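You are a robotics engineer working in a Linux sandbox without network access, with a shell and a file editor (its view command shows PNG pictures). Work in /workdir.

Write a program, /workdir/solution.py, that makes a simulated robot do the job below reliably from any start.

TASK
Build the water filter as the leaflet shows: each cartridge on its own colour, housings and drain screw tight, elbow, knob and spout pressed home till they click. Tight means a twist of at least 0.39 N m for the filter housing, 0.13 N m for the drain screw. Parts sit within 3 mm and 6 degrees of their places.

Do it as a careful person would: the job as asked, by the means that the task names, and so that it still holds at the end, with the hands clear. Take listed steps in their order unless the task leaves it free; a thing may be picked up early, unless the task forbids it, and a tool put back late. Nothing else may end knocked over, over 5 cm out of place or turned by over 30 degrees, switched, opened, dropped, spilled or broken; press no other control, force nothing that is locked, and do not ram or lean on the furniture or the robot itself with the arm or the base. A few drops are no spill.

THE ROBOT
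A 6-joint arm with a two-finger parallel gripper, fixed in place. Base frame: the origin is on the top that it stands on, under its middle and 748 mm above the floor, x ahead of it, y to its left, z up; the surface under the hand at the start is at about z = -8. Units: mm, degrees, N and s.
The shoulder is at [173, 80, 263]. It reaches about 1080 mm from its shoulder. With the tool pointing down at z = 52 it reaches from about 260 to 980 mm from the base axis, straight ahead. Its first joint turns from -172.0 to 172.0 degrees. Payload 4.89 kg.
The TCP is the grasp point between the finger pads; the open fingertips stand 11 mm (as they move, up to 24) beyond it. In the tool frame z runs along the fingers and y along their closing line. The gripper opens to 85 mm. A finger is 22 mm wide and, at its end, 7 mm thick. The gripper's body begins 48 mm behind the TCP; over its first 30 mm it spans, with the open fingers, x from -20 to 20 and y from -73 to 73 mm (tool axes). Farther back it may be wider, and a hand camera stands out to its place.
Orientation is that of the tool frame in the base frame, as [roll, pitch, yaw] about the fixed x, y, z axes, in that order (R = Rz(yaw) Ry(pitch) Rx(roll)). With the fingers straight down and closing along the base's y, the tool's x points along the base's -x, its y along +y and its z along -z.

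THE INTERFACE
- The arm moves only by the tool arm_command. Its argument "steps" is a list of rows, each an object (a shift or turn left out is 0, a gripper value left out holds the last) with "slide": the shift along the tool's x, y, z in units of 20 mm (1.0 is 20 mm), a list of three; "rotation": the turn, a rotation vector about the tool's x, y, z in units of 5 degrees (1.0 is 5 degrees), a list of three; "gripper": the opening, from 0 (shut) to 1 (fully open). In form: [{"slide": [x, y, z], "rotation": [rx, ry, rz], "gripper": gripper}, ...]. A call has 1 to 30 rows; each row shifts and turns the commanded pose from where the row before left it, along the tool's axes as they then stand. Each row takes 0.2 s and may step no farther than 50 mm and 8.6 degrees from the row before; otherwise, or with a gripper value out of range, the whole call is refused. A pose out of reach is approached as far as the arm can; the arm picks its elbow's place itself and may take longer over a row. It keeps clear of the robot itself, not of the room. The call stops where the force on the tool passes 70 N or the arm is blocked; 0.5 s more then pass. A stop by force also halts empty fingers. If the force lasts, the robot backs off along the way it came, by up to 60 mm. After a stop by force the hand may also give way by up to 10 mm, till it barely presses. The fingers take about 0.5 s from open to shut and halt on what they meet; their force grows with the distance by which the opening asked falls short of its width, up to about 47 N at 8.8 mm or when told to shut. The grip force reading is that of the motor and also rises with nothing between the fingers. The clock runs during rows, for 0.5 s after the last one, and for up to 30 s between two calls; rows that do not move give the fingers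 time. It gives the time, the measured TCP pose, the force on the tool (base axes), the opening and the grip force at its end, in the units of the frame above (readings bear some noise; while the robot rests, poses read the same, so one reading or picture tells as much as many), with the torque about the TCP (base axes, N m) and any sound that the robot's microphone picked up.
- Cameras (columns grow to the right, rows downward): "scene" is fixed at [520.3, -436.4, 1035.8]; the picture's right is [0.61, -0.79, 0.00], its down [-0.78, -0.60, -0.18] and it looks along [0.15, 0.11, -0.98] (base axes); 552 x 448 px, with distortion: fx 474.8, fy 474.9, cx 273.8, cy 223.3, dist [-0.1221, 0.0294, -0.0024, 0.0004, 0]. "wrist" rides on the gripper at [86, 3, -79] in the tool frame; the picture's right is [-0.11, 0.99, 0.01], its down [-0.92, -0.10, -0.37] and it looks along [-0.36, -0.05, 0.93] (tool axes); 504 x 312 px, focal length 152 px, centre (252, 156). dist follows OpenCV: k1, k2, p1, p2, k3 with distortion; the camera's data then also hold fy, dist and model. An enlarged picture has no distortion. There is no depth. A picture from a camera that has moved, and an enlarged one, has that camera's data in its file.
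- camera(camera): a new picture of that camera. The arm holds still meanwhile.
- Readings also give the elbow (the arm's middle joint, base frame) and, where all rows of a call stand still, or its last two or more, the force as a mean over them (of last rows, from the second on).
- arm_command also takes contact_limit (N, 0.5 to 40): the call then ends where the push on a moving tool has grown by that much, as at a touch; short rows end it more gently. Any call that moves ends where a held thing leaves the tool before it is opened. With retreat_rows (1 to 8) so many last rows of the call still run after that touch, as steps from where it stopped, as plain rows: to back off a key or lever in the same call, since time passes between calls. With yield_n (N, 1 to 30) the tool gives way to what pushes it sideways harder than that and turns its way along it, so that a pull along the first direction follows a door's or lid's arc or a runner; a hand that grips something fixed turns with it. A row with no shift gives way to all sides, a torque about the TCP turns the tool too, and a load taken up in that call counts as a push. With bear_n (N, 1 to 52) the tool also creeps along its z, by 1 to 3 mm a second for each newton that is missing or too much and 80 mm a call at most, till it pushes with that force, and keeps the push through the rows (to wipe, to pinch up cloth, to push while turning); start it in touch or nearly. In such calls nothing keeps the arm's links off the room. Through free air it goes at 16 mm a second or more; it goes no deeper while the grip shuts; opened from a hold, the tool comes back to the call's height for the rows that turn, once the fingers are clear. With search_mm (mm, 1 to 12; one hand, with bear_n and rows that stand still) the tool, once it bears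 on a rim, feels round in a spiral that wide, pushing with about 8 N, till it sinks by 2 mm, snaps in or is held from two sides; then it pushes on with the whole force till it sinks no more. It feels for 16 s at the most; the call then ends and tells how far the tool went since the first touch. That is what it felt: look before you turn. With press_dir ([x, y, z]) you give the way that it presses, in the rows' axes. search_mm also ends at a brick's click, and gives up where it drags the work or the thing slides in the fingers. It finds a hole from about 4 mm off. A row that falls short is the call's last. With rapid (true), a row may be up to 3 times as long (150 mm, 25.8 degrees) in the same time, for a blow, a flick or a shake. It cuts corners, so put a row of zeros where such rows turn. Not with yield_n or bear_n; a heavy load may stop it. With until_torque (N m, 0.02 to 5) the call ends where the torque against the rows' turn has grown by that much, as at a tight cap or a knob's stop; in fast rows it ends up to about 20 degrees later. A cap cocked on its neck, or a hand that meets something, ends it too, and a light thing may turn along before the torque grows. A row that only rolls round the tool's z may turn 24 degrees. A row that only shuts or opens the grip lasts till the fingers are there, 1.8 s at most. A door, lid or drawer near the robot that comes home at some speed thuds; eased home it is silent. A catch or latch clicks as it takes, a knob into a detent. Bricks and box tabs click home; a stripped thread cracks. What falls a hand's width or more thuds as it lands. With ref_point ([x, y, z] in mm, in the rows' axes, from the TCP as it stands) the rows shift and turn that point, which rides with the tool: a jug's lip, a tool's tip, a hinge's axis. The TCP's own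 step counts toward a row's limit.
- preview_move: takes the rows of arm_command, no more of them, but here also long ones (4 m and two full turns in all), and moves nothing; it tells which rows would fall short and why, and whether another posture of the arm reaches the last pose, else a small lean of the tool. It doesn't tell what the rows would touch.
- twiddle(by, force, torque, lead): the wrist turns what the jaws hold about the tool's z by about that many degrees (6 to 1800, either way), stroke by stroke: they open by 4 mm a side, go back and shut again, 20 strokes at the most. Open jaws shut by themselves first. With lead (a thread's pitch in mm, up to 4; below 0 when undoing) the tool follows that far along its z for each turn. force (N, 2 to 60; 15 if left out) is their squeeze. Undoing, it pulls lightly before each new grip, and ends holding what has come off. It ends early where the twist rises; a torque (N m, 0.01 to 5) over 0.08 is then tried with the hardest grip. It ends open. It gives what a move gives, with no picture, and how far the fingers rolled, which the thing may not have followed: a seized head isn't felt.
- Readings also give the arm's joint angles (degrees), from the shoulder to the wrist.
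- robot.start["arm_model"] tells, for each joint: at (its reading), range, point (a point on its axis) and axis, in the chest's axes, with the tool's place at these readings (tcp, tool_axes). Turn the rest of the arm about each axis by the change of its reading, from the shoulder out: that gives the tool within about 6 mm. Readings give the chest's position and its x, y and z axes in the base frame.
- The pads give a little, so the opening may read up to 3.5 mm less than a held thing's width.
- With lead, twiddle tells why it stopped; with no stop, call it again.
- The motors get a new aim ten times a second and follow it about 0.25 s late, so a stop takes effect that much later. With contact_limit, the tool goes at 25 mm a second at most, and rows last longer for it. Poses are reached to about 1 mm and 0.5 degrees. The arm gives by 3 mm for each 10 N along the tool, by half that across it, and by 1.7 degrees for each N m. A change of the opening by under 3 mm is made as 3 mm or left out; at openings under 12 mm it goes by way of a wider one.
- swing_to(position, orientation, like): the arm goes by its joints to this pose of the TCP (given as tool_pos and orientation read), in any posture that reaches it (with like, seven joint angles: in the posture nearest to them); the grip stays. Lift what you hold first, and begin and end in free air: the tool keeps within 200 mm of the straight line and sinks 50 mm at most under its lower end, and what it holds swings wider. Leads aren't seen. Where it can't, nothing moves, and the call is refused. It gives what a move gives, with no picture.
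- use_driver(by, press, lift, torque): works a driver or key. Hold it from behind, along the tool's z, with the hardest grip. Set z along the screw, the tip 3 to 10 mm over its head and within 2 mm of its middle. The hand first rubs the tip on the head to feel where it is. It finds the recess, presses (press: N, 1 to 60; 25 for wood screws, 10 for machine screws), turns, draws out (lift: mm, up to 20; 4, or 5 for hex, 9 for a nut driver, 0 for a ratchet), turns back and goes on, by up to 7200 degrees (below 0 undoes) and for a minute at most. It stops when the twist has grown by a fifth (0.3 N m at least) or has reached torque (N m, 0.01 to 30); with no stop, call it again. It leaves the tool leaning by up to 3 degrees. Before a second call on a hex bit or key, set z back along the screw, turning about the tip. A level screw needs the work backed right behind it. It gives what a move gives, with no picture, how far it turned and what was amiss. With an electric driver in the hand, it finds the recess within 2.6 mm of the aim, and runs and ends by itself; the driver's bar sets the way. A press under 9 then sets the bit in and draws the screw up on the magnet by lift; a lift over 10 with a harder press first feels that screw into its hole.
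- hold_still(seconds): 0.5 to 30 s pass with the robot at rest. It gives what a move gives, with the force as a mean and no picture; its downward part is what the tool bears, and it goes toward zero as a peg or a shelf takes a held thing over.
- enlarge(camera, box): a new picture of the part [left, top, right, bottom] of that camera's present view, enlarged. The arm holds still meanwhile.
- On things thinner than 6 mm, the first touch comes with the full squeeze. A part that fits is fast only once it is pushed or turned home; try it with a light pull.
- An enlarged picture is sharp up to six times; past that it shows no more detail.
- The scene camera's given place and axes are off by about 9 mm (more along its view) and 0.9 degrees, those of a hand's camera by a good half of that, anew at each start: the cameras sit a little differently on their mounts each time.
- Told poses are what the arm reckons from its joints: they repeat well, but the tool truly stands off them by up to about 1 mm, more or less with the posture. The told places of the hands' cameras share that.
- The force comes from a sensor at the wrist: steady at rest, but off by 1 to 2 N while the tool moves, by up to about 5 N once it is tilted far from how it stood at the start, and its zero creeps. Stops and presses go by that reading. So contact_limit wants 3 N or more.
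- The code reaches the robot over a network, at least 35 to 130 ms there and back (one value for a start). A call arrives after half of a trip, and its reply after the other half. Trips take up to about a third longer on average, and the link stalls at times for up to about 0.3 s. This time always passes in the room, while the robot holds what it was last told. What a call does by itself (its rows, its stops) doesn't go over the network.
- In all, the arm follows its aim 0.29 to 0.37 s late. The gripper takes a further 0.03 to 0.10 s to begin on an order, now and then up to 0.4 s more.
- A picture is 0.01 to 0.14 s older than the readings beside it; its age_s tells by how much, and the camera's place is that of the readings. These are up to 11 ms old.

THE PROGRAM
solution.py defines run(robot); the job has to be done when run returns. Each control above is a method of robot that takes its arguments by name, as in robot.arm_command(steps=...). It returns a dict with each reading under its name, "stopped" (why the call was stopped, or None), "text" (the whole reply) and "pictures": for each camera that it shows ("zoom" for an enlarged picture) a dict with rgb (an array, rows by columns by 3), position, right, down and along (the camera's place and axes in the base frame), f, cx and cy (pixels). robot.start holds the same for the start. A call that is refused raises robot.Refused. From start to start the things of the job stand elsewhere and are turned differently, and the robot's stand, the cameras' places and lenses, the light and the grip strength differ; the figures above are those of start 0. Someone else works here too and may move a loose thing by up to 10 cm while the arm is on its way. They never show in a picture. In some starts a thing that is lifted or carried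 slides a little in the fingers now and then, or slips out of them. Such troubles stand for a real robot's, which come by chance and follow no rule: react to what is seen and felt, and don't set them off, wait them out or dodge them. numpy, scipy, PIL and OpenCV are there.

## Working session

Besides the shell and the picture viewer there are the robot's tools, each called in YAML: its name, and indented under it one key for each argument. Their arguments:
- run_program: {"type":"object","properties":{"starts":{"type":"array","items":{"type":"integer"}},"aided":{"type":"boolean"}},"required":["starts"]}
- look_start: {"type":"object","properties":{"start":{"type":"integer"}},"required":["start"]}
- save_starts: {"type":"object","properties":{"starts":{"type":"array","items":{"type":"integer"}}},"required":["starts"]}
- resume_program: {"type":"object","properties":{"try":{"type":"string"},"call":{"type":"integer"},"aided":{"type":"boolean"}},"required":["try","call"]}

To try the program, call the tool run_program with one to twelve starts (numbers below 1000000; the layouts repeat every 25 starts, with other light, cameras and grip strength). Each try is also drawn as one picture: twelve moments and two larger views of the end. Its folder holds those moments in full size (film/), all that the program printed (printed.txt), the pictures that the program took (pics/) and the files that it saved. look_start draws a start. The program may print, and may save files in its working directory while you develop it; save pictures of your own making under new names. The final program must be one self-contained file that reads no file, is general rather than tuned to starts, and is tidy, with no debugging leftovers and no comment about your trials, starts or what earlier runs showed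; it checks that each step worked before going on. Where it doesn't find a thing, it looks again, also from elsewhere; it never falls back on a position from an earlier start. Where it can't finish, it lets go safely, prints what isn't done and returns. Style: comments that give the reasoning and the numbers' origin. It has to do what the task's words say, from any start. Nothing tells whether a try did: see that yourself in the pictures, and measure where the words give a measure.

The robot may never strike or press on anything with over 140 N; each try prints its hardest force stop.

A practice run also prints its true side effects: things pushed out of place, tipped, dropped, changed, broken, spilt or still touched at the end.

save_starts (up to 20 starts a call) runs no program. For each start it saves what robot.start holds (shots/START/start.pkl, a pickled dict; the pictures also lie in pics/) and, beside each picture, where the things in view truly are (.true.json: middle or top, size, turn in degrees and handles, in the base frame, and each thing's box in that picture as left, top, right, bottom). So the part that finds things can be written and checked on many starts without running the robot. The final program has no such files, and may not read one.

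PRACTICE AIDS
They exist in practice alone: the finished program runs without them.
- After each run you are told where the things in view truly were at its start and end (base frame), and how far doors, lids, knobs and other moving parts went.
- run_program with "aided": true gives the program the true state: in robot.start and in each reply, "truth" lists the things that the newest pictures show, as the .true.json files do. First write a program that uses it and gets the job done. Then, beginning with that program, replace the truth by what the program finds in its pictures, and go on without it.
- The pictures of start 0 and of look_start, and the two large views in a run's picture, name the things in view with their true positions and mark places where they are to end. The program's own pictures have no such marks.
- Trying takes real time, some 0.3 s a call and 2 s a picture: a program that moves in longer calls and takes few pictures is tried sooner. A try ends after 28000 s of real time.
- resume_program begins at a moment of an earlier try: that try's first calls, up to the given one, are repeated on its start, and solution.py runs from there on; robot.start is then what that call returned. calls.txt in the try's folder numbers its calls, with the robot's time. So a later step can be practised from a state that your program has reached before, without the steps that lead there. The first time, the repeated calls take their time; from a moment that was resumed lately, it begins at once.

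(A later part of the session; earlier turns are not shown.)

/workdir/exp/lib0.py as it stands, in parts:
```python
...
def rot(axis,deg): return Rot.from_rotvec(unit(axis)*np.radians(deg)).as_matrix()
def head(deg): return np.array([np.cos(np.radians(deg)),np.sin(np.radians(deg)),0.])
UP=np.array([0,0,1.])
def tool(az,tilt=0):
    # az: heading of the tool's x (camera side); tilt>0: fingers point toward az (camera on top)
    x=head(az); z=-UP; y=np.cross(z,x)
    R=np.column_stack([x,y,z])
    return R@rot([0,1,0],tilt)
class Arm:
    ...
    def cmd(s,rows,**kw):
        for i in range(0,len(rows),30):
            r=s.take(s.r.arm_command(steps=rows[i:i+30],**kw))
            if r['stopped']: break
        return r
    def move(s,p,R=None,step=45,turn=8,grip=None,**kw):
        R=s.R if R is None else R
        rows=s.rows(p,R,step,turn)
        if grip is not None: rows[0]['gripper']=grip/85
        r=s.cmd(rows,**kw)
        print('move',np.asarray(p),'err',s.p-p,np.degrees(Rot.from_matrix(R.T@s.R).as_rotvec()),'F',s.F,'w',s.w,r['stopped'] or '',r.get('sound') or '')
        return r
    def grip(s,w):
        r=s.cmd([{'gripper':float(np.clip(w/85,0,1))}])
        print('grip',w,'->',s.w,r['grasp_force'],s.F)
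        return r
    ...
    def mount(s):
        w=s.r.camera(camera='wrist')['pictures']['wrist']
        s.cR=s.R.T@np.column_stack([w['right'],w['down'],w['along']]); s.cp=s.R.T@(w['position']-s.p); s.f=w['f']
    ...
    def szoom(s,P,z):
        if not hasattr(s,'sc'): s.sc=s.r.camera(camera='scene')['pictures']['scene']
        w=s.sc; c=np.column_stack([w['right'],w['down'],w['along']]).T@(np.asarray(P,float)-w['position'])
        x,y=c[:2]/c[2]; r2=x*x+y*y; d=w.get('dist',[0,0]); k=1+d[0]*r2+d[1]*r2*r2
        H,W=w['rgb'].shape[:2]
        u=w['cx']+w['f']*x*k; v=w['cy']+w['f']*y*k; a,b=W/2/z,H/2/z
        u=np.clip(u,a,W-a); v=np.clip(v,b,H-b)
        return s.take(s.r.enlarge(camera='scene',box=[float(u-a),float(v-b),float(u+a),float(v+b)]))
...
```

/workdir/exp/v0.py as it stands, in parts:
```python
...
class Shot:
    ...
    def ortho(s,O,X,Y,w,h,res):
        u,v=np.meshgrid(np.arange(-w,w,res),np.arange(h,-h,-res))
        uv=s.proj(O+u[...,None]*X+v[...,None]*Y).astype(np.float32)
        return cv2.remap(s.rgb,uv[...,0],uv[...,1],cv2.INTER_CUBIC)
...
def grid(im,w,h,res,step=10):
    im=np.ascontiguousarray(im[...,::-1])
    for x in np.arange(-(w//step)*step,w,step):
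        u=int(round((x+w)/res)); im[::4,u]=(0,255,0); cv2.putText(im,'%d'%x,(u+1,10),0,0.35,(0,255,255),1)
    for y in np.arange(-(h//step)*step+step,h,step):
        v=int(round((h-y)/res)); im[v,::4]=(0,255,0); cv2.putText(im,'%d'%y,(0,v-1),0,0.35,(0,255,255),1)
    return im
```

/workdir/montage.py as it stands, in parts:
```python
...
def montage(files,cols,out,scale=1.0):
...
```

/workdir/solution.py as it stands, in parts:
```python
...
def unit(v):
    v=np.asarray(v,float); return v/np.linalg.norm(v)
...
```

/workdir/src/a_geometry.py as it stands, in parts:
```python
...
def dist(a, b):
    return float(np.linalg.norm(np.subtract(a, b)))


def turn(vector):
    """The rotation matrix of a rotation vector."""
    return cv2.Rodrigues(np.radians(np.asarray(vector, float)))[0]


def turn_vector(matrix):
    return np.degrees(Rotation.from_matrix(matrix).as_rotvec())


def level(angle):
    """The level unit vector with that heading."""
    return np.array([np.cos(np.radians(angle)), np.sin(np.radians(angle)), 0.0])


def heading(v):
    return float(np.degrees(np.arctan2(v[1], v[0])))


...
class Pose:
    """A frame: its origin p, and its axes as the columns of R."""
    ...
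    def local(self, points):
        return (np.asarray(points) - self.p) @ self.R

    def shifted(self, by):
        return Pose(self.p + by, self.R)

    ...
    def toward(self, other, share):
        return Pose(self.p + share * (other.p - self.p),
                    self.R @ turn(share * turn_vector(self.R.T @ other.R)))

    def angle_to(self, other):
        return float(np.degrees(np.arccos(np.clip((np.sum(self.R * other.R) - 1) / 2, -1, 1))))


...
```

View /workdir/tmp/m1.png

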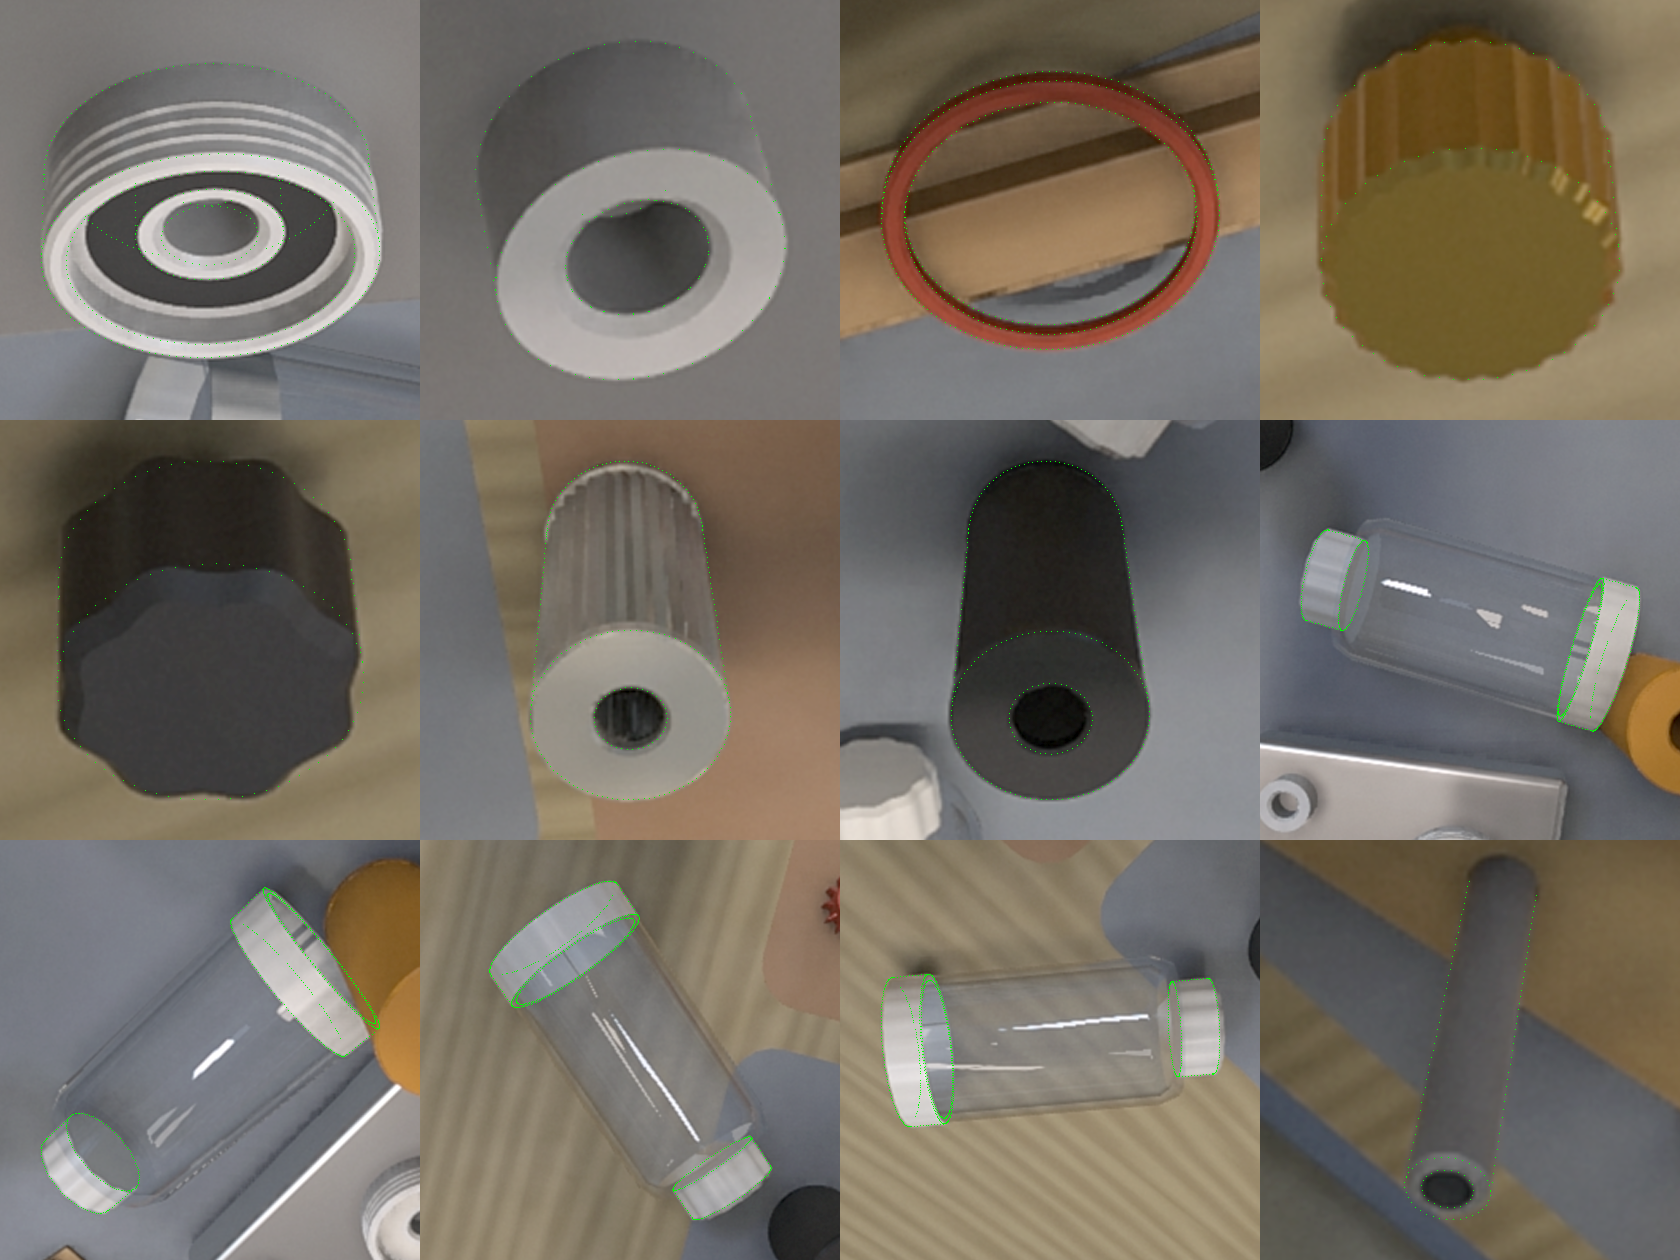

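View /workdir/tmp/m2.png

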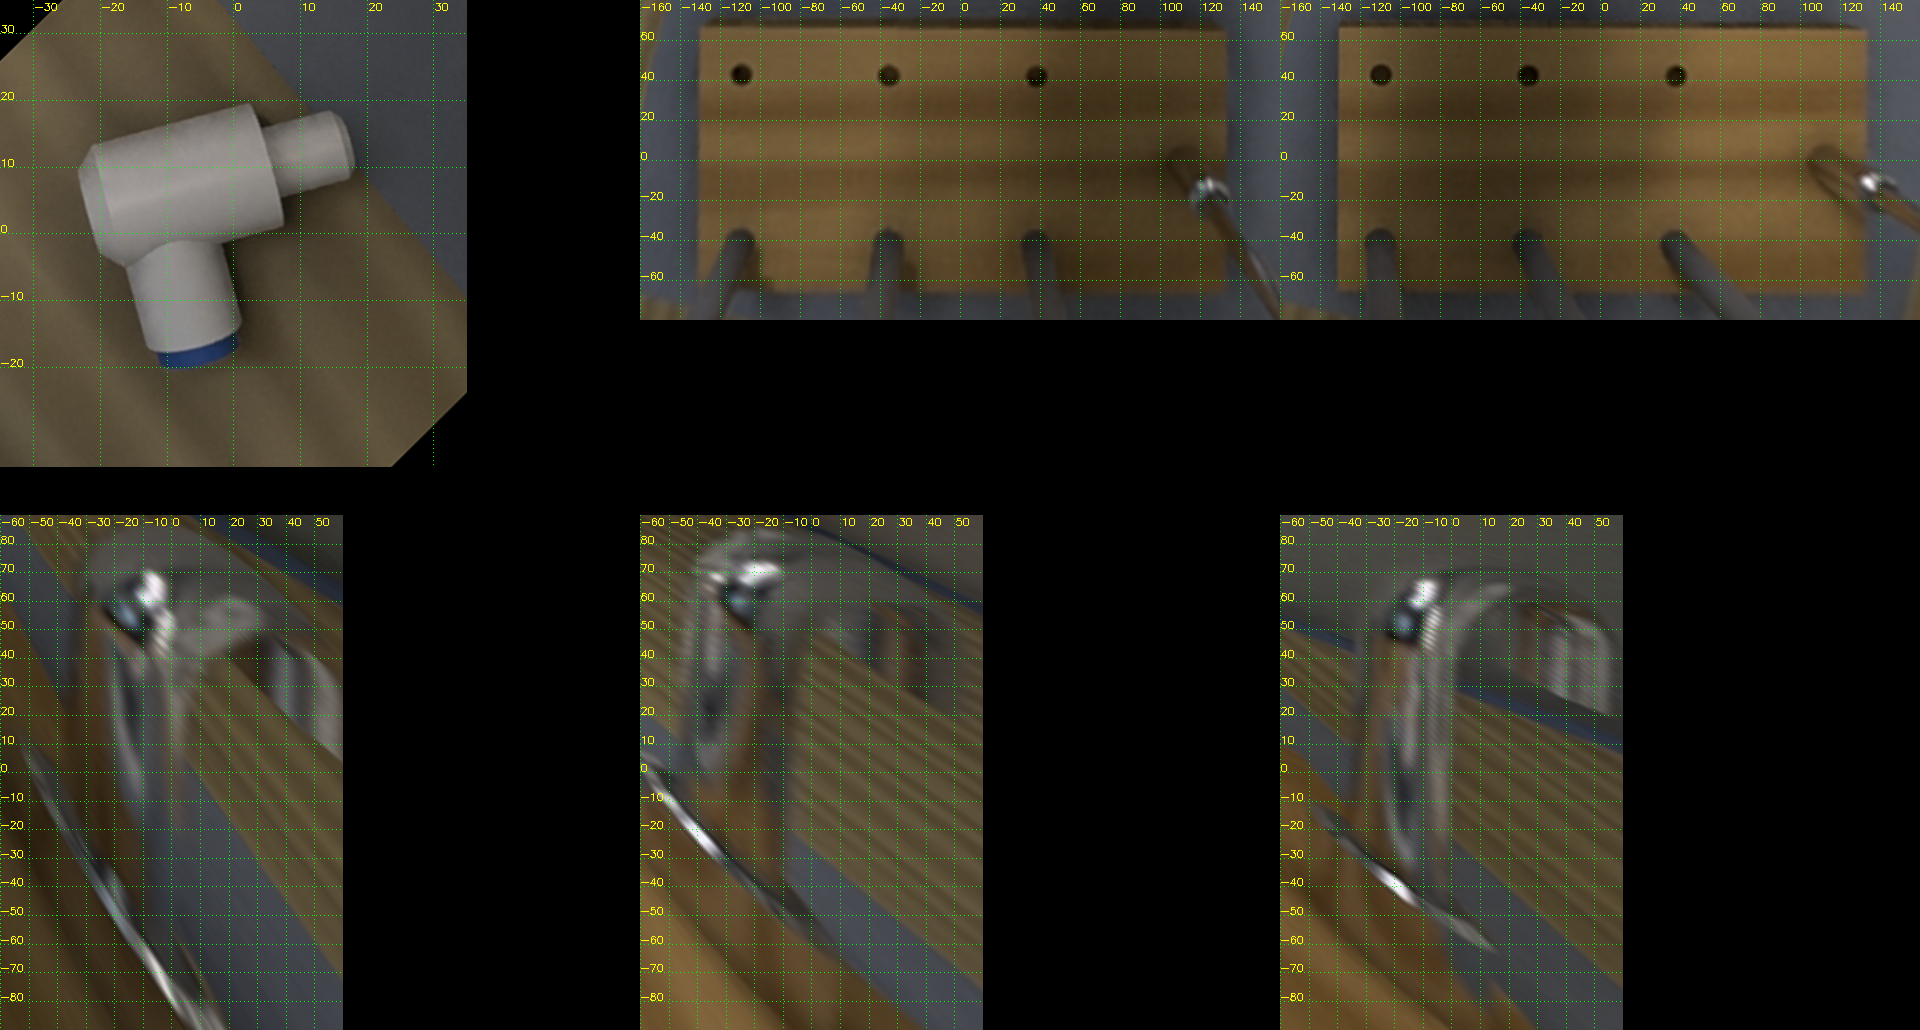

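```bash
cd /workdir && cat > exp/e3.py <<'E'
def run(robot):
    a=Arm(robot); a.mount(); print(a.cp,a.cR)
    shots=[]
    def keep(r,tag): shots.append(dict(r['pictures']['zoom'],tag=tag,p=a.p.copy(),R=a.R.copy(),q=a.q.copy(),w=a.w))
    a.move([466,-340,400])
    z=head(-60); R=np.column_stack([np.cross(UP,z),UP,z])
    a.move([560,-520,450],R); print(a.q)
    keep(a.szoom(a.p-110*z,1.5),'xz')
    R=R@rot(UP,-90) if (R@rot(UP,-90))[2,0]<0 else R@rot(UP,90)
    a.move([560,-520,450],R); print(a.q)
    keep(a.szoom(a.p-110*z,1.5),'yz')
    a.move([540,-470,450],R)
    for w in (85,60,35,10):
        a.grip(w); keep(a.szoom(a.p-40*z,3),'yz')
    pickle.dump(shots,open('shots.pkl','wb'))
    print(robot.preview_move(steps=[{'slide':[0,0,30]}]))
E
cat exp/lib0.py exp/e3.py > solution.py; python3 - <<'E'
import pickle,numpy as np
from scipy.spatial.transform import Rotation as Rot
np.set_printoptions(precision=2,suppress=True,linewidth=200)
L=[]
for s in list(range(28))+[50,75]:
    d=pickle.load(open(f'/workdir/shots/{s}/start.pkl','rb')); w=d['pictures']['wrist']
    R=Rot.from_euler('xyz',d['orientation'],degrees=True).as_matrix()
    L.append(np.r_[R.T@(w['position']-d['tool_pos']),R.T@w['right'],R.T@w['along'],w['rgb'].shape[:2],w['cx'],w['cy'],'dist' in w,w['rgb'].mean(),d['arm_model']['point'][0],d['chest position']])
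print(np.min(L,0));print(np.max(L,0))
E
```

```text
[ 73.6   -6.3  -80.7   -0.11   0.99  -0.1   -0.5   -0.07   0.87 312.   504.   252.   156.     0.    55.5   60.     0.     0.    -0.3   -0.2  262.8 ]
[ 85.1    5.   -73.89   0.09   1.     0.06  -0.35   0.07   0.94 312.   504.   252.   156.     0.   116.71  60.     0.     0.     0.2    0.2  263.2 ]
```

run_program:
  starts: [0]

```text
start 0: the program ran to its end; ended at 16 s after 17 calls; force stops 0; side effects: none; picture: runs/006_start0/film.png
truly, at the start (base frame, mm): filter base middle [732.0, -354.0, 17.0], turned -43.0 degrees; seal ring middle [530.0, -347.0, 7.0], turned 141.0 degrees; core tube middle [856.0, -679.0, 52.0], turned -34.0 degrees; sediment cartridge middle [529.0, -32.0, 40.0], turned -97.0 degrees; seal ring middle [577.0, -432.0, 7.0], turned 115.0 degrees; core tube middle [900.0, -621.0, 52.0], turned 95.0 degrees; carbon cartridge middle [466.0, -232.0, 40.0], turned 50.0 degrees; seal ring middle [634.0, -506.0, 7.0], turned 124.0 degrees; core tube middle [945.0, -563.0, 52.0], turned -8.0 degrees; resin cartridge middle [671.0, -160.0, 40.0], turned -80.0 degrees; filter housing middle [594.0, -202.0, 22.0], turned -141.0 degrees; filter housing middle [360.0, -251.0, 21.0], turned -91.0 degrees; filter housing middle [807.0, -218.0, 22.0], turned 110.0 degrees; inlet elbow middle [666.0, -592.0, 0.0], turned 105.0 degrees; drain screw middle [491.0, -467.0, 5.0], turned -41.0 degrees; flow knob middle [593.0, -673.0, 7.0], turned 101.0 degrees
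truly, at the end (base frame, mm): filter base middle [732.0, -354.0, 17.0], turned -43.0 degrees; seal ring middle [530.0, -347.0, 7.0], turned 141.0 degrees; core tube middle [856.0, -679.0, 52.0], turned -34.0 degrees; sediment cartridge middle [529.0, -32.0, 40.0], turned -97.0 degrees; seal ring middle [577.0, -432.0, 7.0], turned 115.0 degrees; core tube middle [900.0, -621.0, 52.0], turned 95.0 degrees; carbon cartridge middle [466.0, -232.0, 40.0], turned 50.0 degrees; seal ring middle [634.0, -506.0, 7.0], turned 124.0 degrees; core tube middle [945.0, -563.0, 52.0], turned -8.0 degrees; resin cartridge middle [671.0, -160.0, 40.0], turned -80.0 degrees; filter housing middle [594.0, -202.0, 22.0], turned -141.0 degrees; filter housing middle [360.0, -251.0, 21.0], turned -91.0 degrees; filter housing middle [807.0, -218.0, 22.0], turned 110.0 degrees; inlet elbow middle [666.0, -592.0, 0.0], turned 105.0 degrees; drain screw middle [491.0, -467.0, 5.0], turned -41.0 degrees; flow knob middle [593.0, -673.0, 7.0], turned 101.0 degrees
[ 84.6   2.8 -78.9] [[-0.11 -0.92 -0.36]
 [ 0.99 -0.1  -0.05]
 [ 0.01 -0.37  0.93]]
move [ 466 -340  400] err [-0.4  0.2  0. ] [ 0.1  0.  -0. ] F [-0.3  0.   0. ] w 85.2  
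move [ 560 -520  450] err [ 0.8 -0.3 -0.4] [ 0.3  0.2 -0. ] F [-2.1  1.2  2. ] w 85.2  
[-55.2  28.5   0.  108.3 226.5  94.6  90. ]
move [ 560 -520  450] err [-0.5  0.5 -0.1] [ 0.1  -0.02  0.1 ] F [-2.   0.8  2.5] w 85.2  
[-55.2  28.6   0.  108.4 227.   94.9   0.2]
move [ 540 -470  450] err [ 0.2  0.5 -0.6] [ 0.1  -0.05  0.19] F [-1.5  0.4  2.3] w 85.2  
grip 85 -> 85.2 0.0 [-1.3  0.2  2.4]
grip 60 -> 60.0 0.1 [-1.4  0.5  2.3]
grip 35 -> 35.2 0.1 [-1.3  0.4  2.3]
grip 10 -> 10.0 0.0 [-1.7  0.3  2.3]
{'stopped': None, 'text': 'would fall short: row 1 (row 1: joint 3 at its end (1 is at the shoulder); short by 202.0 mm and 0.0 degrees; no clear posture reaches the last pose from here)', 'would fall short': 'row 1 (row 1: joint 3 at its end (1 is at the shoulder); short by 202.0 mm and 0.0 degrees; no clear posture reaches the last pose from here)', 'pictures': {}}
```

```bash
cd /workdir && cat > tmp/t.py <<'E'
import sys; sys.path+=['.','exp','src']
from m1 import *
S=[Shot(p) for p in pickle.load(open('runs/006_start0/shots.pkl','rb'))]
ims=[]
for i,s in enumerate(S):
    p,R=s.pic['p'],s.pic['R']; s.rgb=(255*(s.rgb/255.)**0.55).astype(np.uint8)
    X=R[:,0] if i==0 else R[:,1]
    if i<2: ims.append(grid(s.ortho(p-120*R[:,2],X,-R[:,2],150,160,0.6),150,160,0.6,20))
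    else: ims.append(grid(s.ortho(p-40*R[:,2],X,-R[:,2],80,80,0.32),80,80,0.32,20))
montage(ims,3,'tmp/m1.png')
E
python3 tmp/t.py
```

```text
(no output)
```

View /workdir/tmp/m1.png

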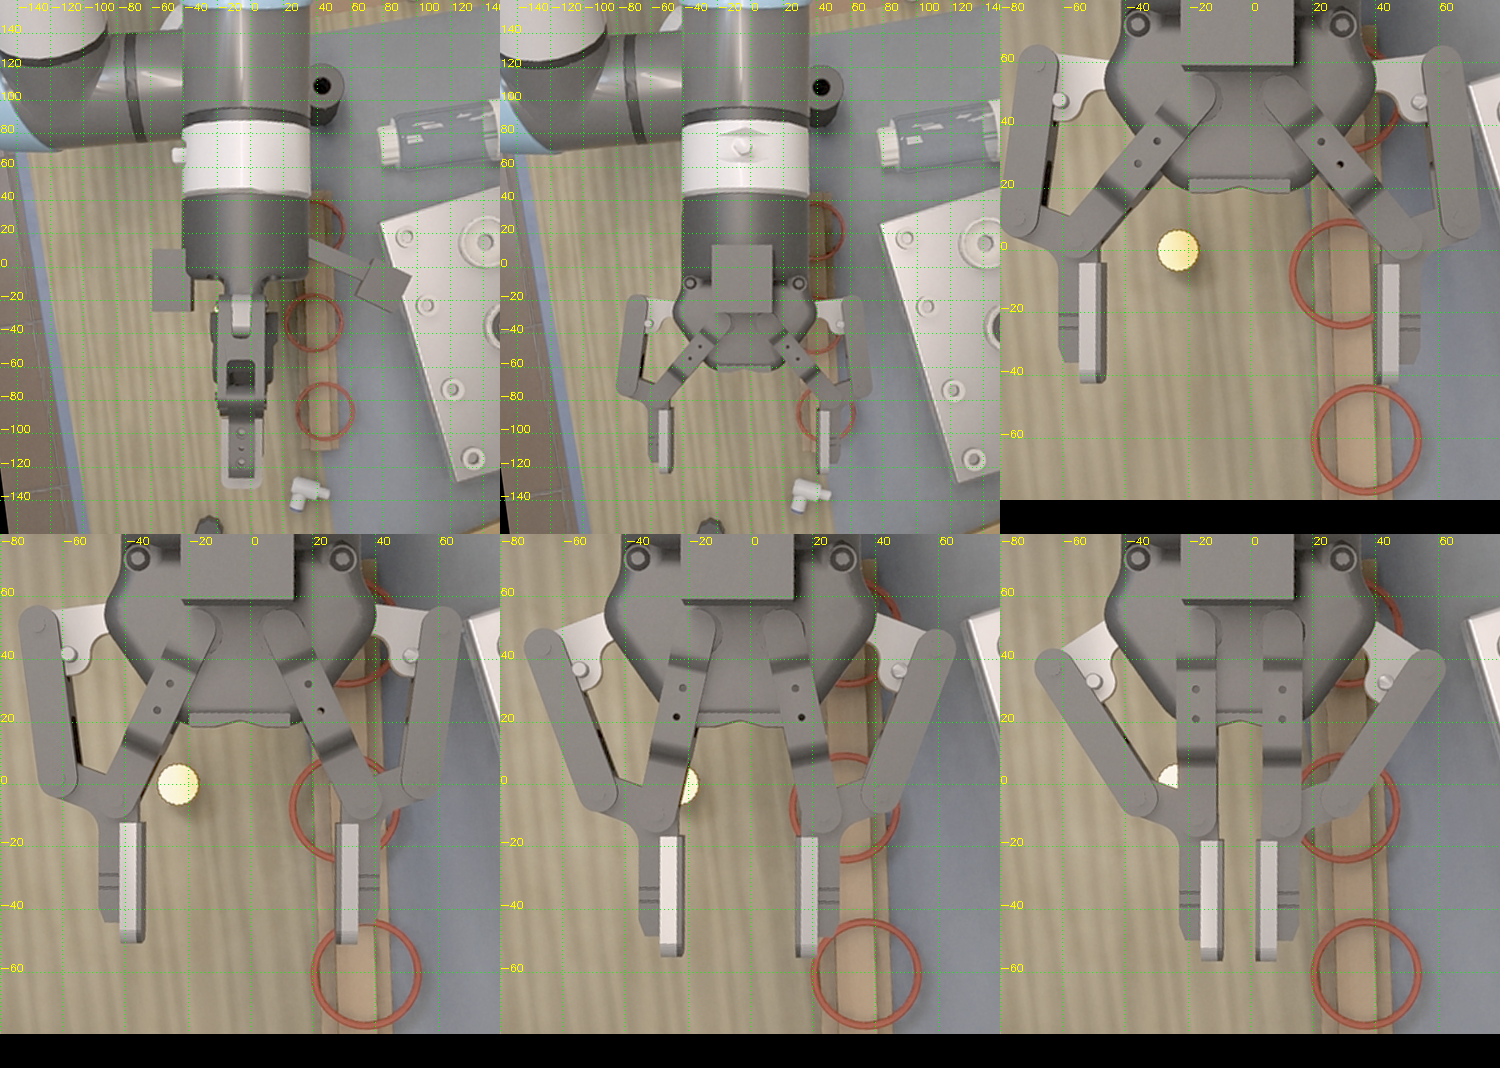

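```bash
cd /workdir && cat > exp/e4.py <<'E'
def run(robot):
    import io,contextlib
    a=Arm(robot); P=np.array([550,-340,250.]); R=tool(150)
    def err(): return np.r_[a.p-P,np.degrees(Rot.from_matrix(R.T@a.R).as_rotvec())]
    def rep(name,L):
        L=np.array(L); d=L-L.mean(0); print(name,'mean',L.mean(0),'std',L.std(0),'ac',(d[1:]*d[:-1]).mean(0)/(d.var(0)+1e-9)); print(L[:12,:3].T)
    with contextlib.redirect_stdout(io.StringIO()):
        L=[]
        for i in range(30): a.move(P,R); L.append(err())
    rep('corr',L)
    for name,rows,kw in (('2rows',[{'slide':[0,0,.1]},{'slide':[0,0,-.1]}],{}),('big',[{'slide':[0,0,2]},{'slide':[0,0,-2]}],{}),('big0',[{'slide':[0,0,2]},{'slide':[0,0,-2]},{},{}],{}),('cl',[{'slide':[0,0,.1]},{'slide':[0,0,-.1]}],{'contact_limit':6}),('tiny',[{'slide':[0,0,.005]}],{}),('small',[{'slide':[0,0,.02]}],{})):
        L=[]
        for i in range(16): a.cmd(rows,**kw); L.append(err())
        rep(name,L)
    a.move([480,-540,150],R); a.grip(0); a.move([480,-540,40],R)
    r=a.move([480,-540,0],R,step=2,contact_limit=5); print(r['text'])
    r=a.cmd([{},{}]); print(a.p,a.F)
    for i in range(3): r=a.cmd([{'slide':[0,0,.1]}]); print(a.p,a.F)
    r=a.cmd([{},{}]); print(a.p,a.F)
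    for i in range(3): r=a.cmd([{'slide':[0,0,-.1]}]); print(a.p,a.F)
    r=a.cmd([{}]*10,bear_n=40); print(r['text'])
    r=a.cmd([{},{}]); print(a.p,a.F)
    r=a.move(a.p+[0,0,20])
    r=a.move([480,-540,0],R,step=10,contact_limit=5)
    r=a.move(a.p+[0,0,20])
E
cat exp/lib0.py exp/e4.py > solution.py
```

```text
(no output)
```

run_program:
  starts: [0]

```text
start 0: the program ran to its end; ended at 165 s after 143 calls; force stops 0; side effects: none; picture: runs/007_start0/film.png
truly, at the start (base frame, mm): filter base middle [732.0, -354.0, 17.0], turned -43.0 degrees; seal ring middle [530.0, -347.0, 7.0], turned 141.0 degrees; core tube middle [856.0, -679.0, 52.0], turned -34.0 degrees; sediment cartridge middle [529.0, -32.0, 40.0], turned -97.0 degrees; seal ring middle [577.0, -432.0, 7.0], turned 115.0 degrees; core tube middle [900.0, -621.0, 52.0], turned 95.0 degrees; carbon cartridge middle [466.0, -232.0, 40.0], turned 50.0 degrees; seal ring middle [634.0, -506.0, 7.0], turned 124.0 degrees; core tube middle [945.0, -563.0, 52.0], turned -8.0 degrees; resin cartridge middle [671.0, -160.0, 40.0], turned -80.0 degrees; filter housing middle [594.0, -202.0, 22.0], turned -141.0 degrees; filter housing middle [360.0, -251.0, 21.0], turned -91.0 degrees; filter housing middle [807.0, -218.0, 22.0], turned 110.0 degrees; inlet elbow middle [666.0, -592.0, 0.0], turned 105.0 degrees; drain screw middle [491.0, -467.0, 5.0], turned -41.0 degrees; flow knob middle [593.0, -673.0, 7.0], turned 101.0 degrees
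truly, at the end (base frame, mm): filter base middle [732.0, -354.0, 17.0], turned -43.0 degrees; seal ring middle [530.0, -347.0, 7.0], turned 141.0 degrees; core tube middle [856.0, -679.0, 52.0], turned -34.0 degrees; sediment cartridge middle [529.0, -32.0, 40.0], turned -97.0 degrees; seal ring middle [577.0, -432.0, 7.0], turned 115.0 degrees; core tube middle [900.0, -621.0, 52.0], turned 95.0 degrees; carbon cartridge middle [466.0, -232.0, 40.0], turned 50.0 degrees; seal ring middle [634.0, -506.0, 7.0], turned 124.0 degrees; core tube middle [945.0, -563.0, 52.0], turned -8.0 degrees; resin cartridge middle [671.0, -160.0, 40.0], turned -80.0 degrees; filter housing middle [594.0, -202.0, 22.0], turned -141.0 degrees; filter housing middle [360.0, -251.0, 21.0], turned -91.0 degrees; filter housing middle [807.0, -218.0, 22.0], turned 110.0 degrees; inlet elbow middle [666.0, -592.0, 0.0], turned 105.0 degrees; drain screw middle [491.0, -467.0, 5.0], turned -41.0 degrees; flow knob middle [593.0, -673.0, 7.0], turned 101.0 degrees
0.  ] ac [0.21 0.3  0.83 0.   0.   0.  ]
[[ 0.2  0.2  0.4  0.4  0.4  0.4  0.4  0.1  0.1  0.5  0.4  0.4]
 [ 0.2  0.2  0.3  0.3  0.3  0.3  0.3  0.6  0.6  0.2  0.3  0.3]
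 [-1.2 -1.2 -2.4 -2.4 -3.5 -3.5 -3.5 -4.4 -4.4 -5.4 -5.5 -5.5]]
move [ 480 -540  150] err [-0.1 -0.8  0.8] [-0.  -0.2 -0. ] F [-0.6  0.1  0.1] w 85.2  
grip 0 -> 0.0 34.5 [-0.6  0.3  0.3]
move [ 480 -540   40] err [ 0.3 -0.1 -0.4] [ 0.1 -0.1  0. ] F [-0.2  0.7  1.2] w 0.0  
move [ 480 -540    0] err [ 0.3 -0.3 15.4] [ 0.1 -0.2  0. ] F [-0.7  0.4  1.3] w 0.0 stopped in row 15: the force on the tool changed by as much as was asked; the commanded pose now lies on the row's line, as far along as the tool got 
time: 150.2
tool_pos: [480.3, -540.3, 15.4]
orientation: [-179.9, 0.2, 150.0]
contact_force: [-0.7, 0.4, 1.3]
wrist_torque: [-0.07, -0.12, 0.01]
grip_width: 0.0
grasp_force: 34.3
joint angles: [-63.4, 47.2, 0.0, 91.5, 138.9, 90.0, -33.4]
elbow: [206.0, -276.1, 551.9]
joints allow a turn about the tool's z of: [200.0, -140.0]
chest position: [-0.0, 0.1, 263.1]
chest axes: [[1.0, 0.0, 0.0], [0.0, 1.0, 0.0], [0.0, 0.0, 1.0]]
stopped in row 15: the force on the tool changed by as much as was asked; the commanded pose now lies on the row's line, as far along as the tool got
[ 480.3 -540.3   15.4] [-0.4  0.3  0.7]
[ 480.3 -540.3   15.4] [-0.8  1.6  5.3]
[ 480.3 -540.3   15.4] [-2.   3.  10.1]
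[ 480.3 -540.4   15.3] [-2.6  4.4 14.5]
[ 480.3 -540.4   15.3] [-2.8  4.6 14.5]
[ 480.3 -540.4   15.4] [-1.8  3.2  9.9]
[ 480.3 -540.4   15.4] [-0.7  1.9  5.5]
[ 480.3 -540.3   15.4] [-0.3  0.5  1.1]
time: 161.1
tool_pos: [480.3, -540.4, 15.3]
orientation: [-179.9, 0.0, 150.0]
contact_force: [-7.5, 12.7, 39.9]
mean force: [-6.42, 10.98, 33.89]
wrist_torque: [0.26, 0.13, 0.01]
grip_width: 0.0
grasp_force: 34.9
joint angles: [-63.4, 47.3, 0.0, 91.3, 138.7, 90.1, -33.4]
elbow: [205.9, -275.9, 551.0]
joints allow a turn about the tool's z of: [200.0, -140.0]
chest position: [-0.1, 0.2, 263.1]
chest axes: [[1.0, 0.0, 0.0006], [0.0, 1.0, -0.0007], [-0.0006, 0.0007, 1.0]]
[ 480.3 -540.4   15.3] [-7.4 12.8 39.8]
move [ 480.3 -540.4   35.3] err [  0.2   0.2 -18.5] [0. 0. 0.] F [-0.6  0.8  0.5] w 0.0  
move [ 480 -540    0] err [ 0.4 -0.2 15.3] [ 0.1 -0.   0. ] F [-0.1  0.2  1.1] w 0.0 stopped in row 2: the force on the tool changed by as much as was asked; the commanded pose now lies on the row's line, as far along as the tool got 
move [ 480.4 -540.2   35.3] err [-0.1 -0.2  0. ] [0. 0. 0.] F [-0.3  0.5  0. ] w 0.0
```

```bash
cd /workdir && grep -v "^chest\|^elbow\|^joint" runs/007_start0/printed.txt | head -52
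```

```text
corr mean [ 0.01  0.01 -0.02 -0.01  0.01  0.  ] std [0.45 0.41 0.44 0.23 0.14 0.22] ac [-0.35 -0.5  -0.43 -0.42 -0.23 -0.49]
[[ 0.4 -0.5  0.3 -0.4  0.8 -0.1 -0.8  0.   0.5 -0.2  0.3  0.4]
 [ 0.3 -0.2  0.3 -0.1 -0.4  0.3 -0.4  0.2 -0.4  0.5 -0.1 -0.1]
 [-0.2 -0.1 -0.1 -0.1  0.4  0.5 -0.7  0.3 -0.6  0.5  0.5 -0.7]]
2rows mean [ 0.5   0.44  0.27 -0.3   0.1   0.  ] std [0.   0.05 0.18 0.   0.   0.  ] ac [ 0.    0.56 -0.15  0.    0.    0.  ]
[[0.5 0.5 0.5 0.5 0.5 0.5 0.5 0.5 0.5 0.5 0.5 0.5]
 [0.4 0.4 0.4 0.4 0.4 0.4 0.4 0.4 0.4 0.5 0.5 0.4]
 [0.1 0.3 0.  0.2 0.5 0.6 0.2 0.5 0.1 0.4 0.2 0.1]]
big mean [ 0.46  0.19 -0.03 -0.3  -0.    0.  ] std [0.23 0.12 0.16 0.   0.   0.  ] ac [ 0.63 -0.18  0.42  0.    0.    0.  ]
[[ 0.9  0.7  0.6  0.8  0.7  0.5  0.5  0.5  0.3  0.5  0.2  0.3]
 [ 0.   0.1  0.2  0.1  0.1  0.3  0.3  0.2  0.4  0.1  0.4  0.2]
 [-0.2 -0.1 -0.1 -0.3 -0.3 -0.1  0.1  0.1  0.1 -0.2  0.   0.1]]
big0 mean [ 0.31  0.08  0.45 -0.3   0.1   0.  ] std [0.1  0.1  0.19 0.   0.   0.  ] ac [-0.14 -0.02 -0.17  0.    0.    0.  ]
[[ 0.3  0.3  0.5  0.4  0.2  0.2  0.4  0.2  0.4  0.2  0.3  0.4]
 [ 0.2  0.   0.   0.   0.2  0.2 -0.1  0.1  0.1  0.2  0.1 -0.1]
 [ 0.3  0.3  0.3  0.6  0.5  0.8  0.4  0.5  0.5  0.4  0.6  0.4]]
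cl mean [ 0.36  0.18  0.56 -0.3   0.1   0.  ] std [0.05 0.09 0.18 0.   0.   0.  ] ac [0.86 0.71 0.01 0.   0.   0.  ]
[[0.4 0.4 0.4 0.4 0.4 0.4 0.4 0.4 0.4 0.3 0.3 0.3]
 [0.  0.1 0.1 0.1 0.1 0.1 0.1 0.2 0.2 0.2 0.3 0.2]
 [0.7 0.5 0.6 0.6 0.7 0.7 0.5 0.6 0.8 0.1 0.4 0.3]]
tiny mean [ 0.28  0.35 -0.19 -0.3   0.1   0.  ] std [0.04 0.07 0.6  0.   0.   0.  ] ac [0.7  0.7  0.72 0.   0.   0.  ]
[[ 0.3  0.3  0.3  0.3  0.3  0.3  0.3  0.3  0.3  0.3  0.3  0.3]
 [ 0.3  0.3  0.3  0.4  0.4  0.4  0.4  0.4  0.4  0.4  0.4  0.4]
 [ 0.8  0.8  0.8 -0.2 -0.2 -0.2 -0.2 -0.2 -0.2 -0.2 -0.2 -0.2]]
small mean [ 0.31  0.33 -4.39 -0.3   0.1   0.  ] std [0.12 0.12 1.91 0.   0.   0.  ] ac [0.21 0.3  0.83 0.   0.   0.  ]
[[ 0.2  0.2  0.4  0.4  0.4  0.4  0.4  0.1  0.1  0.5  0.4  0.4]
 [ 0.2  0.2  0.3  0.3  0.3  0.3  0.3  0.6  0.6  0.2  0.3  0.3]
 [-1.2 -1.2 -2.4 -2.4 -3.5 -3.5 -3.5 -4.4 -4.4 -5.4 -5.5 -5.5]]
move [ 480 -540  150] err [-0.1 -0.8  0.8] [-0.  -0.2 -0. ] F [-0.6  0.1  0.1] w 85.2  
grip 0 -> 0.0 34.5 [-0.6  0.3  0.3]
move [ 480 -540   40] err [ 0.3 -0.1 -0.4] [ 0.1 -0.1  0. ] F [-0.2  0.7  1.2] w 0.0  
move [ 480 -540    0] err [ 0.3 -0.3 15.4] [ 0.1 -0.2  0. ] F [-0.7  0.4  1.3] w 0.0 stopped in row 15: the force on the tool changed by as much as was asked; the commanded pose now lies on the row's line, as far along as the tool got 
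time: 150.2
tool_pos: [480.3, -540.3, 15.4]
orientation: [-179.9, 0.2, 150.0]
contact_force: [-0.7, 0.4, 1.3]
wrist_torque: [-0.07, -0.12, 0.01]
grip_width: 0.0
grasp_force: 34.3
stopped in row 15: the force on the tool changed by as much as was asked; the commanded pose now lies on the row's line, as far along as the tool got
[ 480.3 -540.3   15.4] [-0.4  0.3  0.7]
[ 480.3 -540.3   15.4] [-0.8  1.6  5.3]
[ 480.3 -540.3   15.4] [-2.   3.  10.1]
[ 480.3 -540.4   15.3] [-2.6  4.4 14.5]
[ 480.3 -540.4   15.3] [-2.8  4.6 14.5]
[ 480.3 -540.4   15.4] [-1.8  3.2  9.9]
[ 480.3 -540.4   15.4] [-0.7  1.9  5.5]
[ 480.3 -540.3   15.4] [-0.3  0.5  1.1]
time: 161.1
tool_pos: [480.3, -540.4, 15.3]
orientation: [-179.9, 0.0, 150.0]
contact_force: [-7.5, 12.7, 39.9]
```

```bash
cd /workdir
cat > src/b_arm.py <<'E'
# --------------------------------------------------------------------------------------------------
# The arm: kinematics, its bulk, and moves along a list of poses.
# --------------------------------------------------------------------------------------------------

FULL_OPENING = 85.0
PAD_LENGTH, PAD_WIDTH = 37.0, 22.0


class Trouble(Exception):
    """A step didn't work out; the caller looks again and tries anew."""


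def tool_axes(azimuth, tilt=0.0):
    """Jaws level, the camera toward azimuth; a tilt above 0 points the fingers that way too."""
    x = level(azimuth)
    return np.column_stack([x, np.cross(-UP, x), -UP]) @ turn(EY * tilt)


def tip_length(opening):
    """How far the fingertips stand beyond the TCP: 11 mm open and 24 shut, on links of 57 mm."""
    return float(np.sqrt(57.0 ** 2 - (opening / 2 - 5.5) ** 2) - 32.7)


def beads(a, b, radius, spacing=None):
    """A row of spheres (x, y, z, radius) from a to b."""
    count = int(dist(a, b) / (spacing or radius)) + 2
    return np.c_[np.linspace(a, b, count), np.full(count, radius)]


class Kinematics:
    """Closed-form kinematics of the elbow-up posture that the arm starts in."""

    def __init__(self, start):
        model = start['arm_model']
        points, side = np.array(model['point']), np.array(model['axis'][1])
        self.origin = points[0] + start['chest position']
        self.upper, self.fore = dist(points[0], points[3]), dist(points[3], points[4])
        self.shoulder_offset, self.fore_offset, self.offset = (points[[1, 4, 5]] - points[0]) @ side
        to_tcp = np.array(model['tcp']) - points[5]
        self.link, self.hand = (abs(to_tcp @ model['axis'][joint]) for joint in (5, 6))
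        # The third of the seven listed joints is a dummy. The limits keep the arm off its stops
        # and off its singular postures: the straight elbow and the aligned wrist.
        self.low, self.high = np.delete(np.array(model['range']), 2, axis=0).T + [[4], [-4]]
        self.low[2], self.low[4], self.high[4] = 14.0, 22.0, 158.0

    def joints(self, pose):
        """The joint angles for a pose of the TCP, or None where it is out of reach."""
        centre = pose.p - self.hand * pose.z - self.origin
        radius = np.hypot(*centre[:2])
        if radius < 1.2 * self.offset:
            return None
        q1 = heading(centre) - np.degrees(np.arcsin(self.offset / radius))
        out, side = level(q1), level(q1 + 90)
        pitch = np.arctan2(-pose.z @ out, -pose.z[2])
        link = np.cos(pitch) * out - np.sin(pitch) * UP
        u, z = (centre - self.link * link) @ np.c_[out, UP]
        cosine = (u * u + z * z - self.upper ** 2 - self.fore ** 2) / (2 * self.upper * self.fore)
        if abs(cosine) > 1:
            return None
        q3 = np.arccos(cosine)
        q2 = np.arctan2(u, z) - np.arctan2(self.fore * np.sin(q3), self.upper + self.fore * cosine)
        q5 = np.arccos(np.clip(pose.z @ side, -1, 1))
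        q6 = np.arctan2(pose.y @ link, -pose.x @ link)
        q = np.r_[q1, np.degrees([q2, q3, q2 + q3 - pitch, q5, q6])]
        return q if np.all((q >= self.low) & (q <= self.high)) else None

    def chain(self, q):
        """The elbow, the three points of the wrist, and the pose of the TCP."""
        out, side = level(q[0]), level(q[0] + 90)
        a, b, pitch = np.radians([q[1], q[1] + q[2], q[1] + q[2] - q[3]])
        elbow = self.origin + self.fore_offset * side + self.upper * (np.sin(a) * out + np.cos(a) * UP)
        first = elbow + self.fore * (np.sin(b) * out + np.cos(b) * UP)
        second = first + (self.offset - self.fore_offset) * side
        link = np.cos(pitch) * out - np.sin(pitch) * UP
        third = second + self.link * link
        z = turn(-link * q[4]) @ side
        R = np.column_stack([-link, np.cross(link, z), z]) @ turn(UP * q[5])
        return (elbow, first, second, third), Pose(third + self.hand * z, R)

    def spheres(self, q):
        """Forearm and wrist as spheres; each wrist housing juts out behind its joint."""
        (elbow, first, second, third), pose = self.chain(q)
        return np.concatenate([beads(elbow, first, 48),
                               beads(first - 20 * unit(second - first), second, 48, 30),
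                               beads(second - 25 * unit(third - second), third, 48, 30),
                               beads(third - 25 * pose.z, third, 48, 30)])


def hand_spheres(opening, lens):
    """The hand as spheres in the tool frame, as measured in pictures of it from two sides."""
    half, tip = opening / 2, tip_length(opening)
    finger = [beads((x, half + 3.5, tip - 3.5), (x, half + 3.5, tip - 36), 3.8, 5) for x in (-7.5, 0, 7.5)]
    finger += [beads((0, half + 8, tip - 13), (0, half + 8, tip - 40), 7)]
    for x in (-7, 7):
        finger += [beads((x, half + 9, tip - 47), (x, half + 26, tip - 50), 8.5),
                   beads((x, half + 26, tip - 50), (x, 58 + opening / 10, -68 - opening / 4), 8.5),
                   beads((1.6 * x, half + 9, tip - 47), (1.6 * x, 13, -80), 8)]
    finger = np.concatenate(finger)
    camera = lens.p - 16 * lens.z
    return np.concatenate([
        finger, finger * (1, -1, 1, 1),
        beads((0, -12, -70), (0, 12, -70), 22, 12), beads((0, -24, -88), (0, 24, -88), 23, 16),
        beads((0, 0, -128), (0, 0, -220), 42, 20), beads((-38, 0, -102), (-38, 0, -110), 26),
        beads(camera - 5 * lens.x, camera + 5 * lens.x, 22), beads(camera, (38, 0, -122), 14)])


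class Arm:
    """Moves the robot and keeps its latest readings."""

    def __init__(self, robot):
        self.robot = robot
        self.kinematics = Kinematics(robot.start)
        self.heard = ''
        self.note(robot.start)
        # Rows add up from the commanded pose, which under load is not the measured one.
        self.aim = self.pose

    def note(self, reply):
        self.pose = Pose(reply['tool_pos'],
                         Rotation.from_euler('xyz', reply['orientation'], degrees=True).as_matrix())
        self.q = np.delete(np.array(reply['joint angles'], float), 2)
        self.force = np.array(reply['contact_force'], float)
        self.torque = np.array(reply['wrist_torque'], float)
        self.opening, self.squeeze = reply['grip_width'], reply['grasp_force']
        self.stopped = reply['stopped']
        self.heard += str(reply.get('sound', ''))

    def command(self, rows, **options):
        self.note(self.robot.arm_command(steps=rows, **options))

    def unloaded(self):
        """In free air the tool is where it was told to be."""
        self.aim = self.pose

    def follow(self, poses, step=40.0, swing=7.0, **options):
        """Go straight from pose to pose, by at most step and swing a row. False if stopped."""
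        way = [self.aim]
        for pose in poses:
            start = way[-1]
            count = max(1, int(np.ceil(max(dist(start.p, pose.p) / step, start.angle_to(pose) / swing))))
            way += [start.toward(pose, (k + 1) / count) for k in range(count)]
        for first in range(0, len(way) - 1, 30):
            leg = way[first:first + 31]
            self.command([{'slide': (a.local(b.p) / 20).tolist(),
                           'rotation': (turn_vector(a.R.T @ b.R) / 5).tolist()}
                          for a, b in zip(leg, leg[1:])], **options)
            self.aim = leg[-1]
            if self.stopped:
                # A stop leaves the commanded pose on the path, as far along as the tool got.
                fine = [a.toward(b, share) for a, b in zip(leg, leg[1:]) for share in np.linspace(0, 1, 21)]
                self.aim = min(fine, key=lambda at: dist(at.p, self.pose.p) + at.angle_to(self.pose))
                return False
        return True

    def shift(self, by, **options):
        return self.follow([self.aim.shifted(by)], **options)

    def grip(self, opening):
        self.command([{'gripper': float(np.clip(opening / FULL_OPENING, 0, 1))}, {}, {}])

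    def rest(self):
        """Stand still for a moment: only then do force and torque read true."""
        self.command([{}, {}])


E
cat > build.py <<'E'
import sys,glob
src=''.join(open(f).read() for f in sorted(glob.glob('/workdir/src/*.py')))
for f in sys.argv[1:]: src+='\n'+(open(f).read() if f.endswith('.py') else f)+'\n'
open('/workdir/solution.py','w').write(src.rstrip()+'\n')
open('/workdir/sol.py','w').write(''.join(open(f).read() for f in sorted(glob.glob('/workdir/src/*.py'))))
compile(src,'solution.py','exec')
E
python3 build.py; python3 - <<'E'
from sol import *
import pickle,time
np.set_printoptions(precision=2,suppress=True,linewidth=200)
K=Kinematics(pickle.load(open('shots/0/start.pkl','rb'))); print(vars(K))
S=pickle.load(open('runs/005_start0/shots.pkl','rb'))+pickle.load(open('runs/006_start0/shots.pkl','rb'))
E=[]
for s in S:
    P=Pose(s['p'],s['R']); q=K.joints(P); q0=np.delete(s['q'],2)
    if q is None: print('none',q0); continue
    F=K.chain(q)[1]; E.append(np.r_[q-q0,dist(F.p,P.p),F.angle_to(P),dist(K.chain(q0)[1].p,P.p)])
print(np.abs(E).max(0))
t=time.time(); [K.joints(P) for i in range(1000)]; print(time.time()-t)
t=time.time(); [K.spheres(q) for i in range(1000)]; print(time.time()-t, len(hand_spheres(40,Pose([80,0,-78]))))
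E
```

```text
{'origin': array([ 60. ,   0.1, 263.1]), 'upper': 425.102152429272, 'fore': 391.9706749235203, 'shoulder_offset': np.float64(137.98009), 'fore_offset': np.float64(6.952300000000032), 'offset': np.float64(134.02878), 'link': np.float64(99.99290000000002), 'hand': np.float64(242.09528), 'low': array([-166.,  -91.,   14.,  -62.,   22., -171.]), 'high': array([166., 108., 160., 269., 158., 171.])}
none [-36.3  70.    3.4  54.7  91.8  -9. ]
none [-36.3  70.    3.4  54.7  91.8  -9. ]
none [-36.3  70.    3.4  54.7  91.8  -9. ]
none [-59.   75.7   7.3  79.   91.2 -18. ]
none [-52.1  74.7  10.1  80.1  91.2 -12.2]
none [-42.8  71.3   2.2  82.   88.2 -12.6]
none [-42.8  71.3   2.2  82.   88.2 -12.6]
none [-42.8  71.3   2.2  82.   88.2 -12.6]
none [-42.1  72.1   1.4  83.1  89.6  -4.9]
none [-42.1  72.1   1.4  83.1  89.6  -4.9]
none [-42.1  72.1   1.4  83.1  89.6  -4.9]
none [-49.5  69.1  11.2  90.9  72.9 -57.8]
none [-49.5  69.1  11.2  90.9  72.9 -57.8]
none [-49.5  69.1  11.2  90.9  72.9 -57.8]
[0.08 0.1  0.09 0.15 0.11 0.1  0.   0.   1.3 ]
0.03519558906555176
0.11286139488220215 166
```

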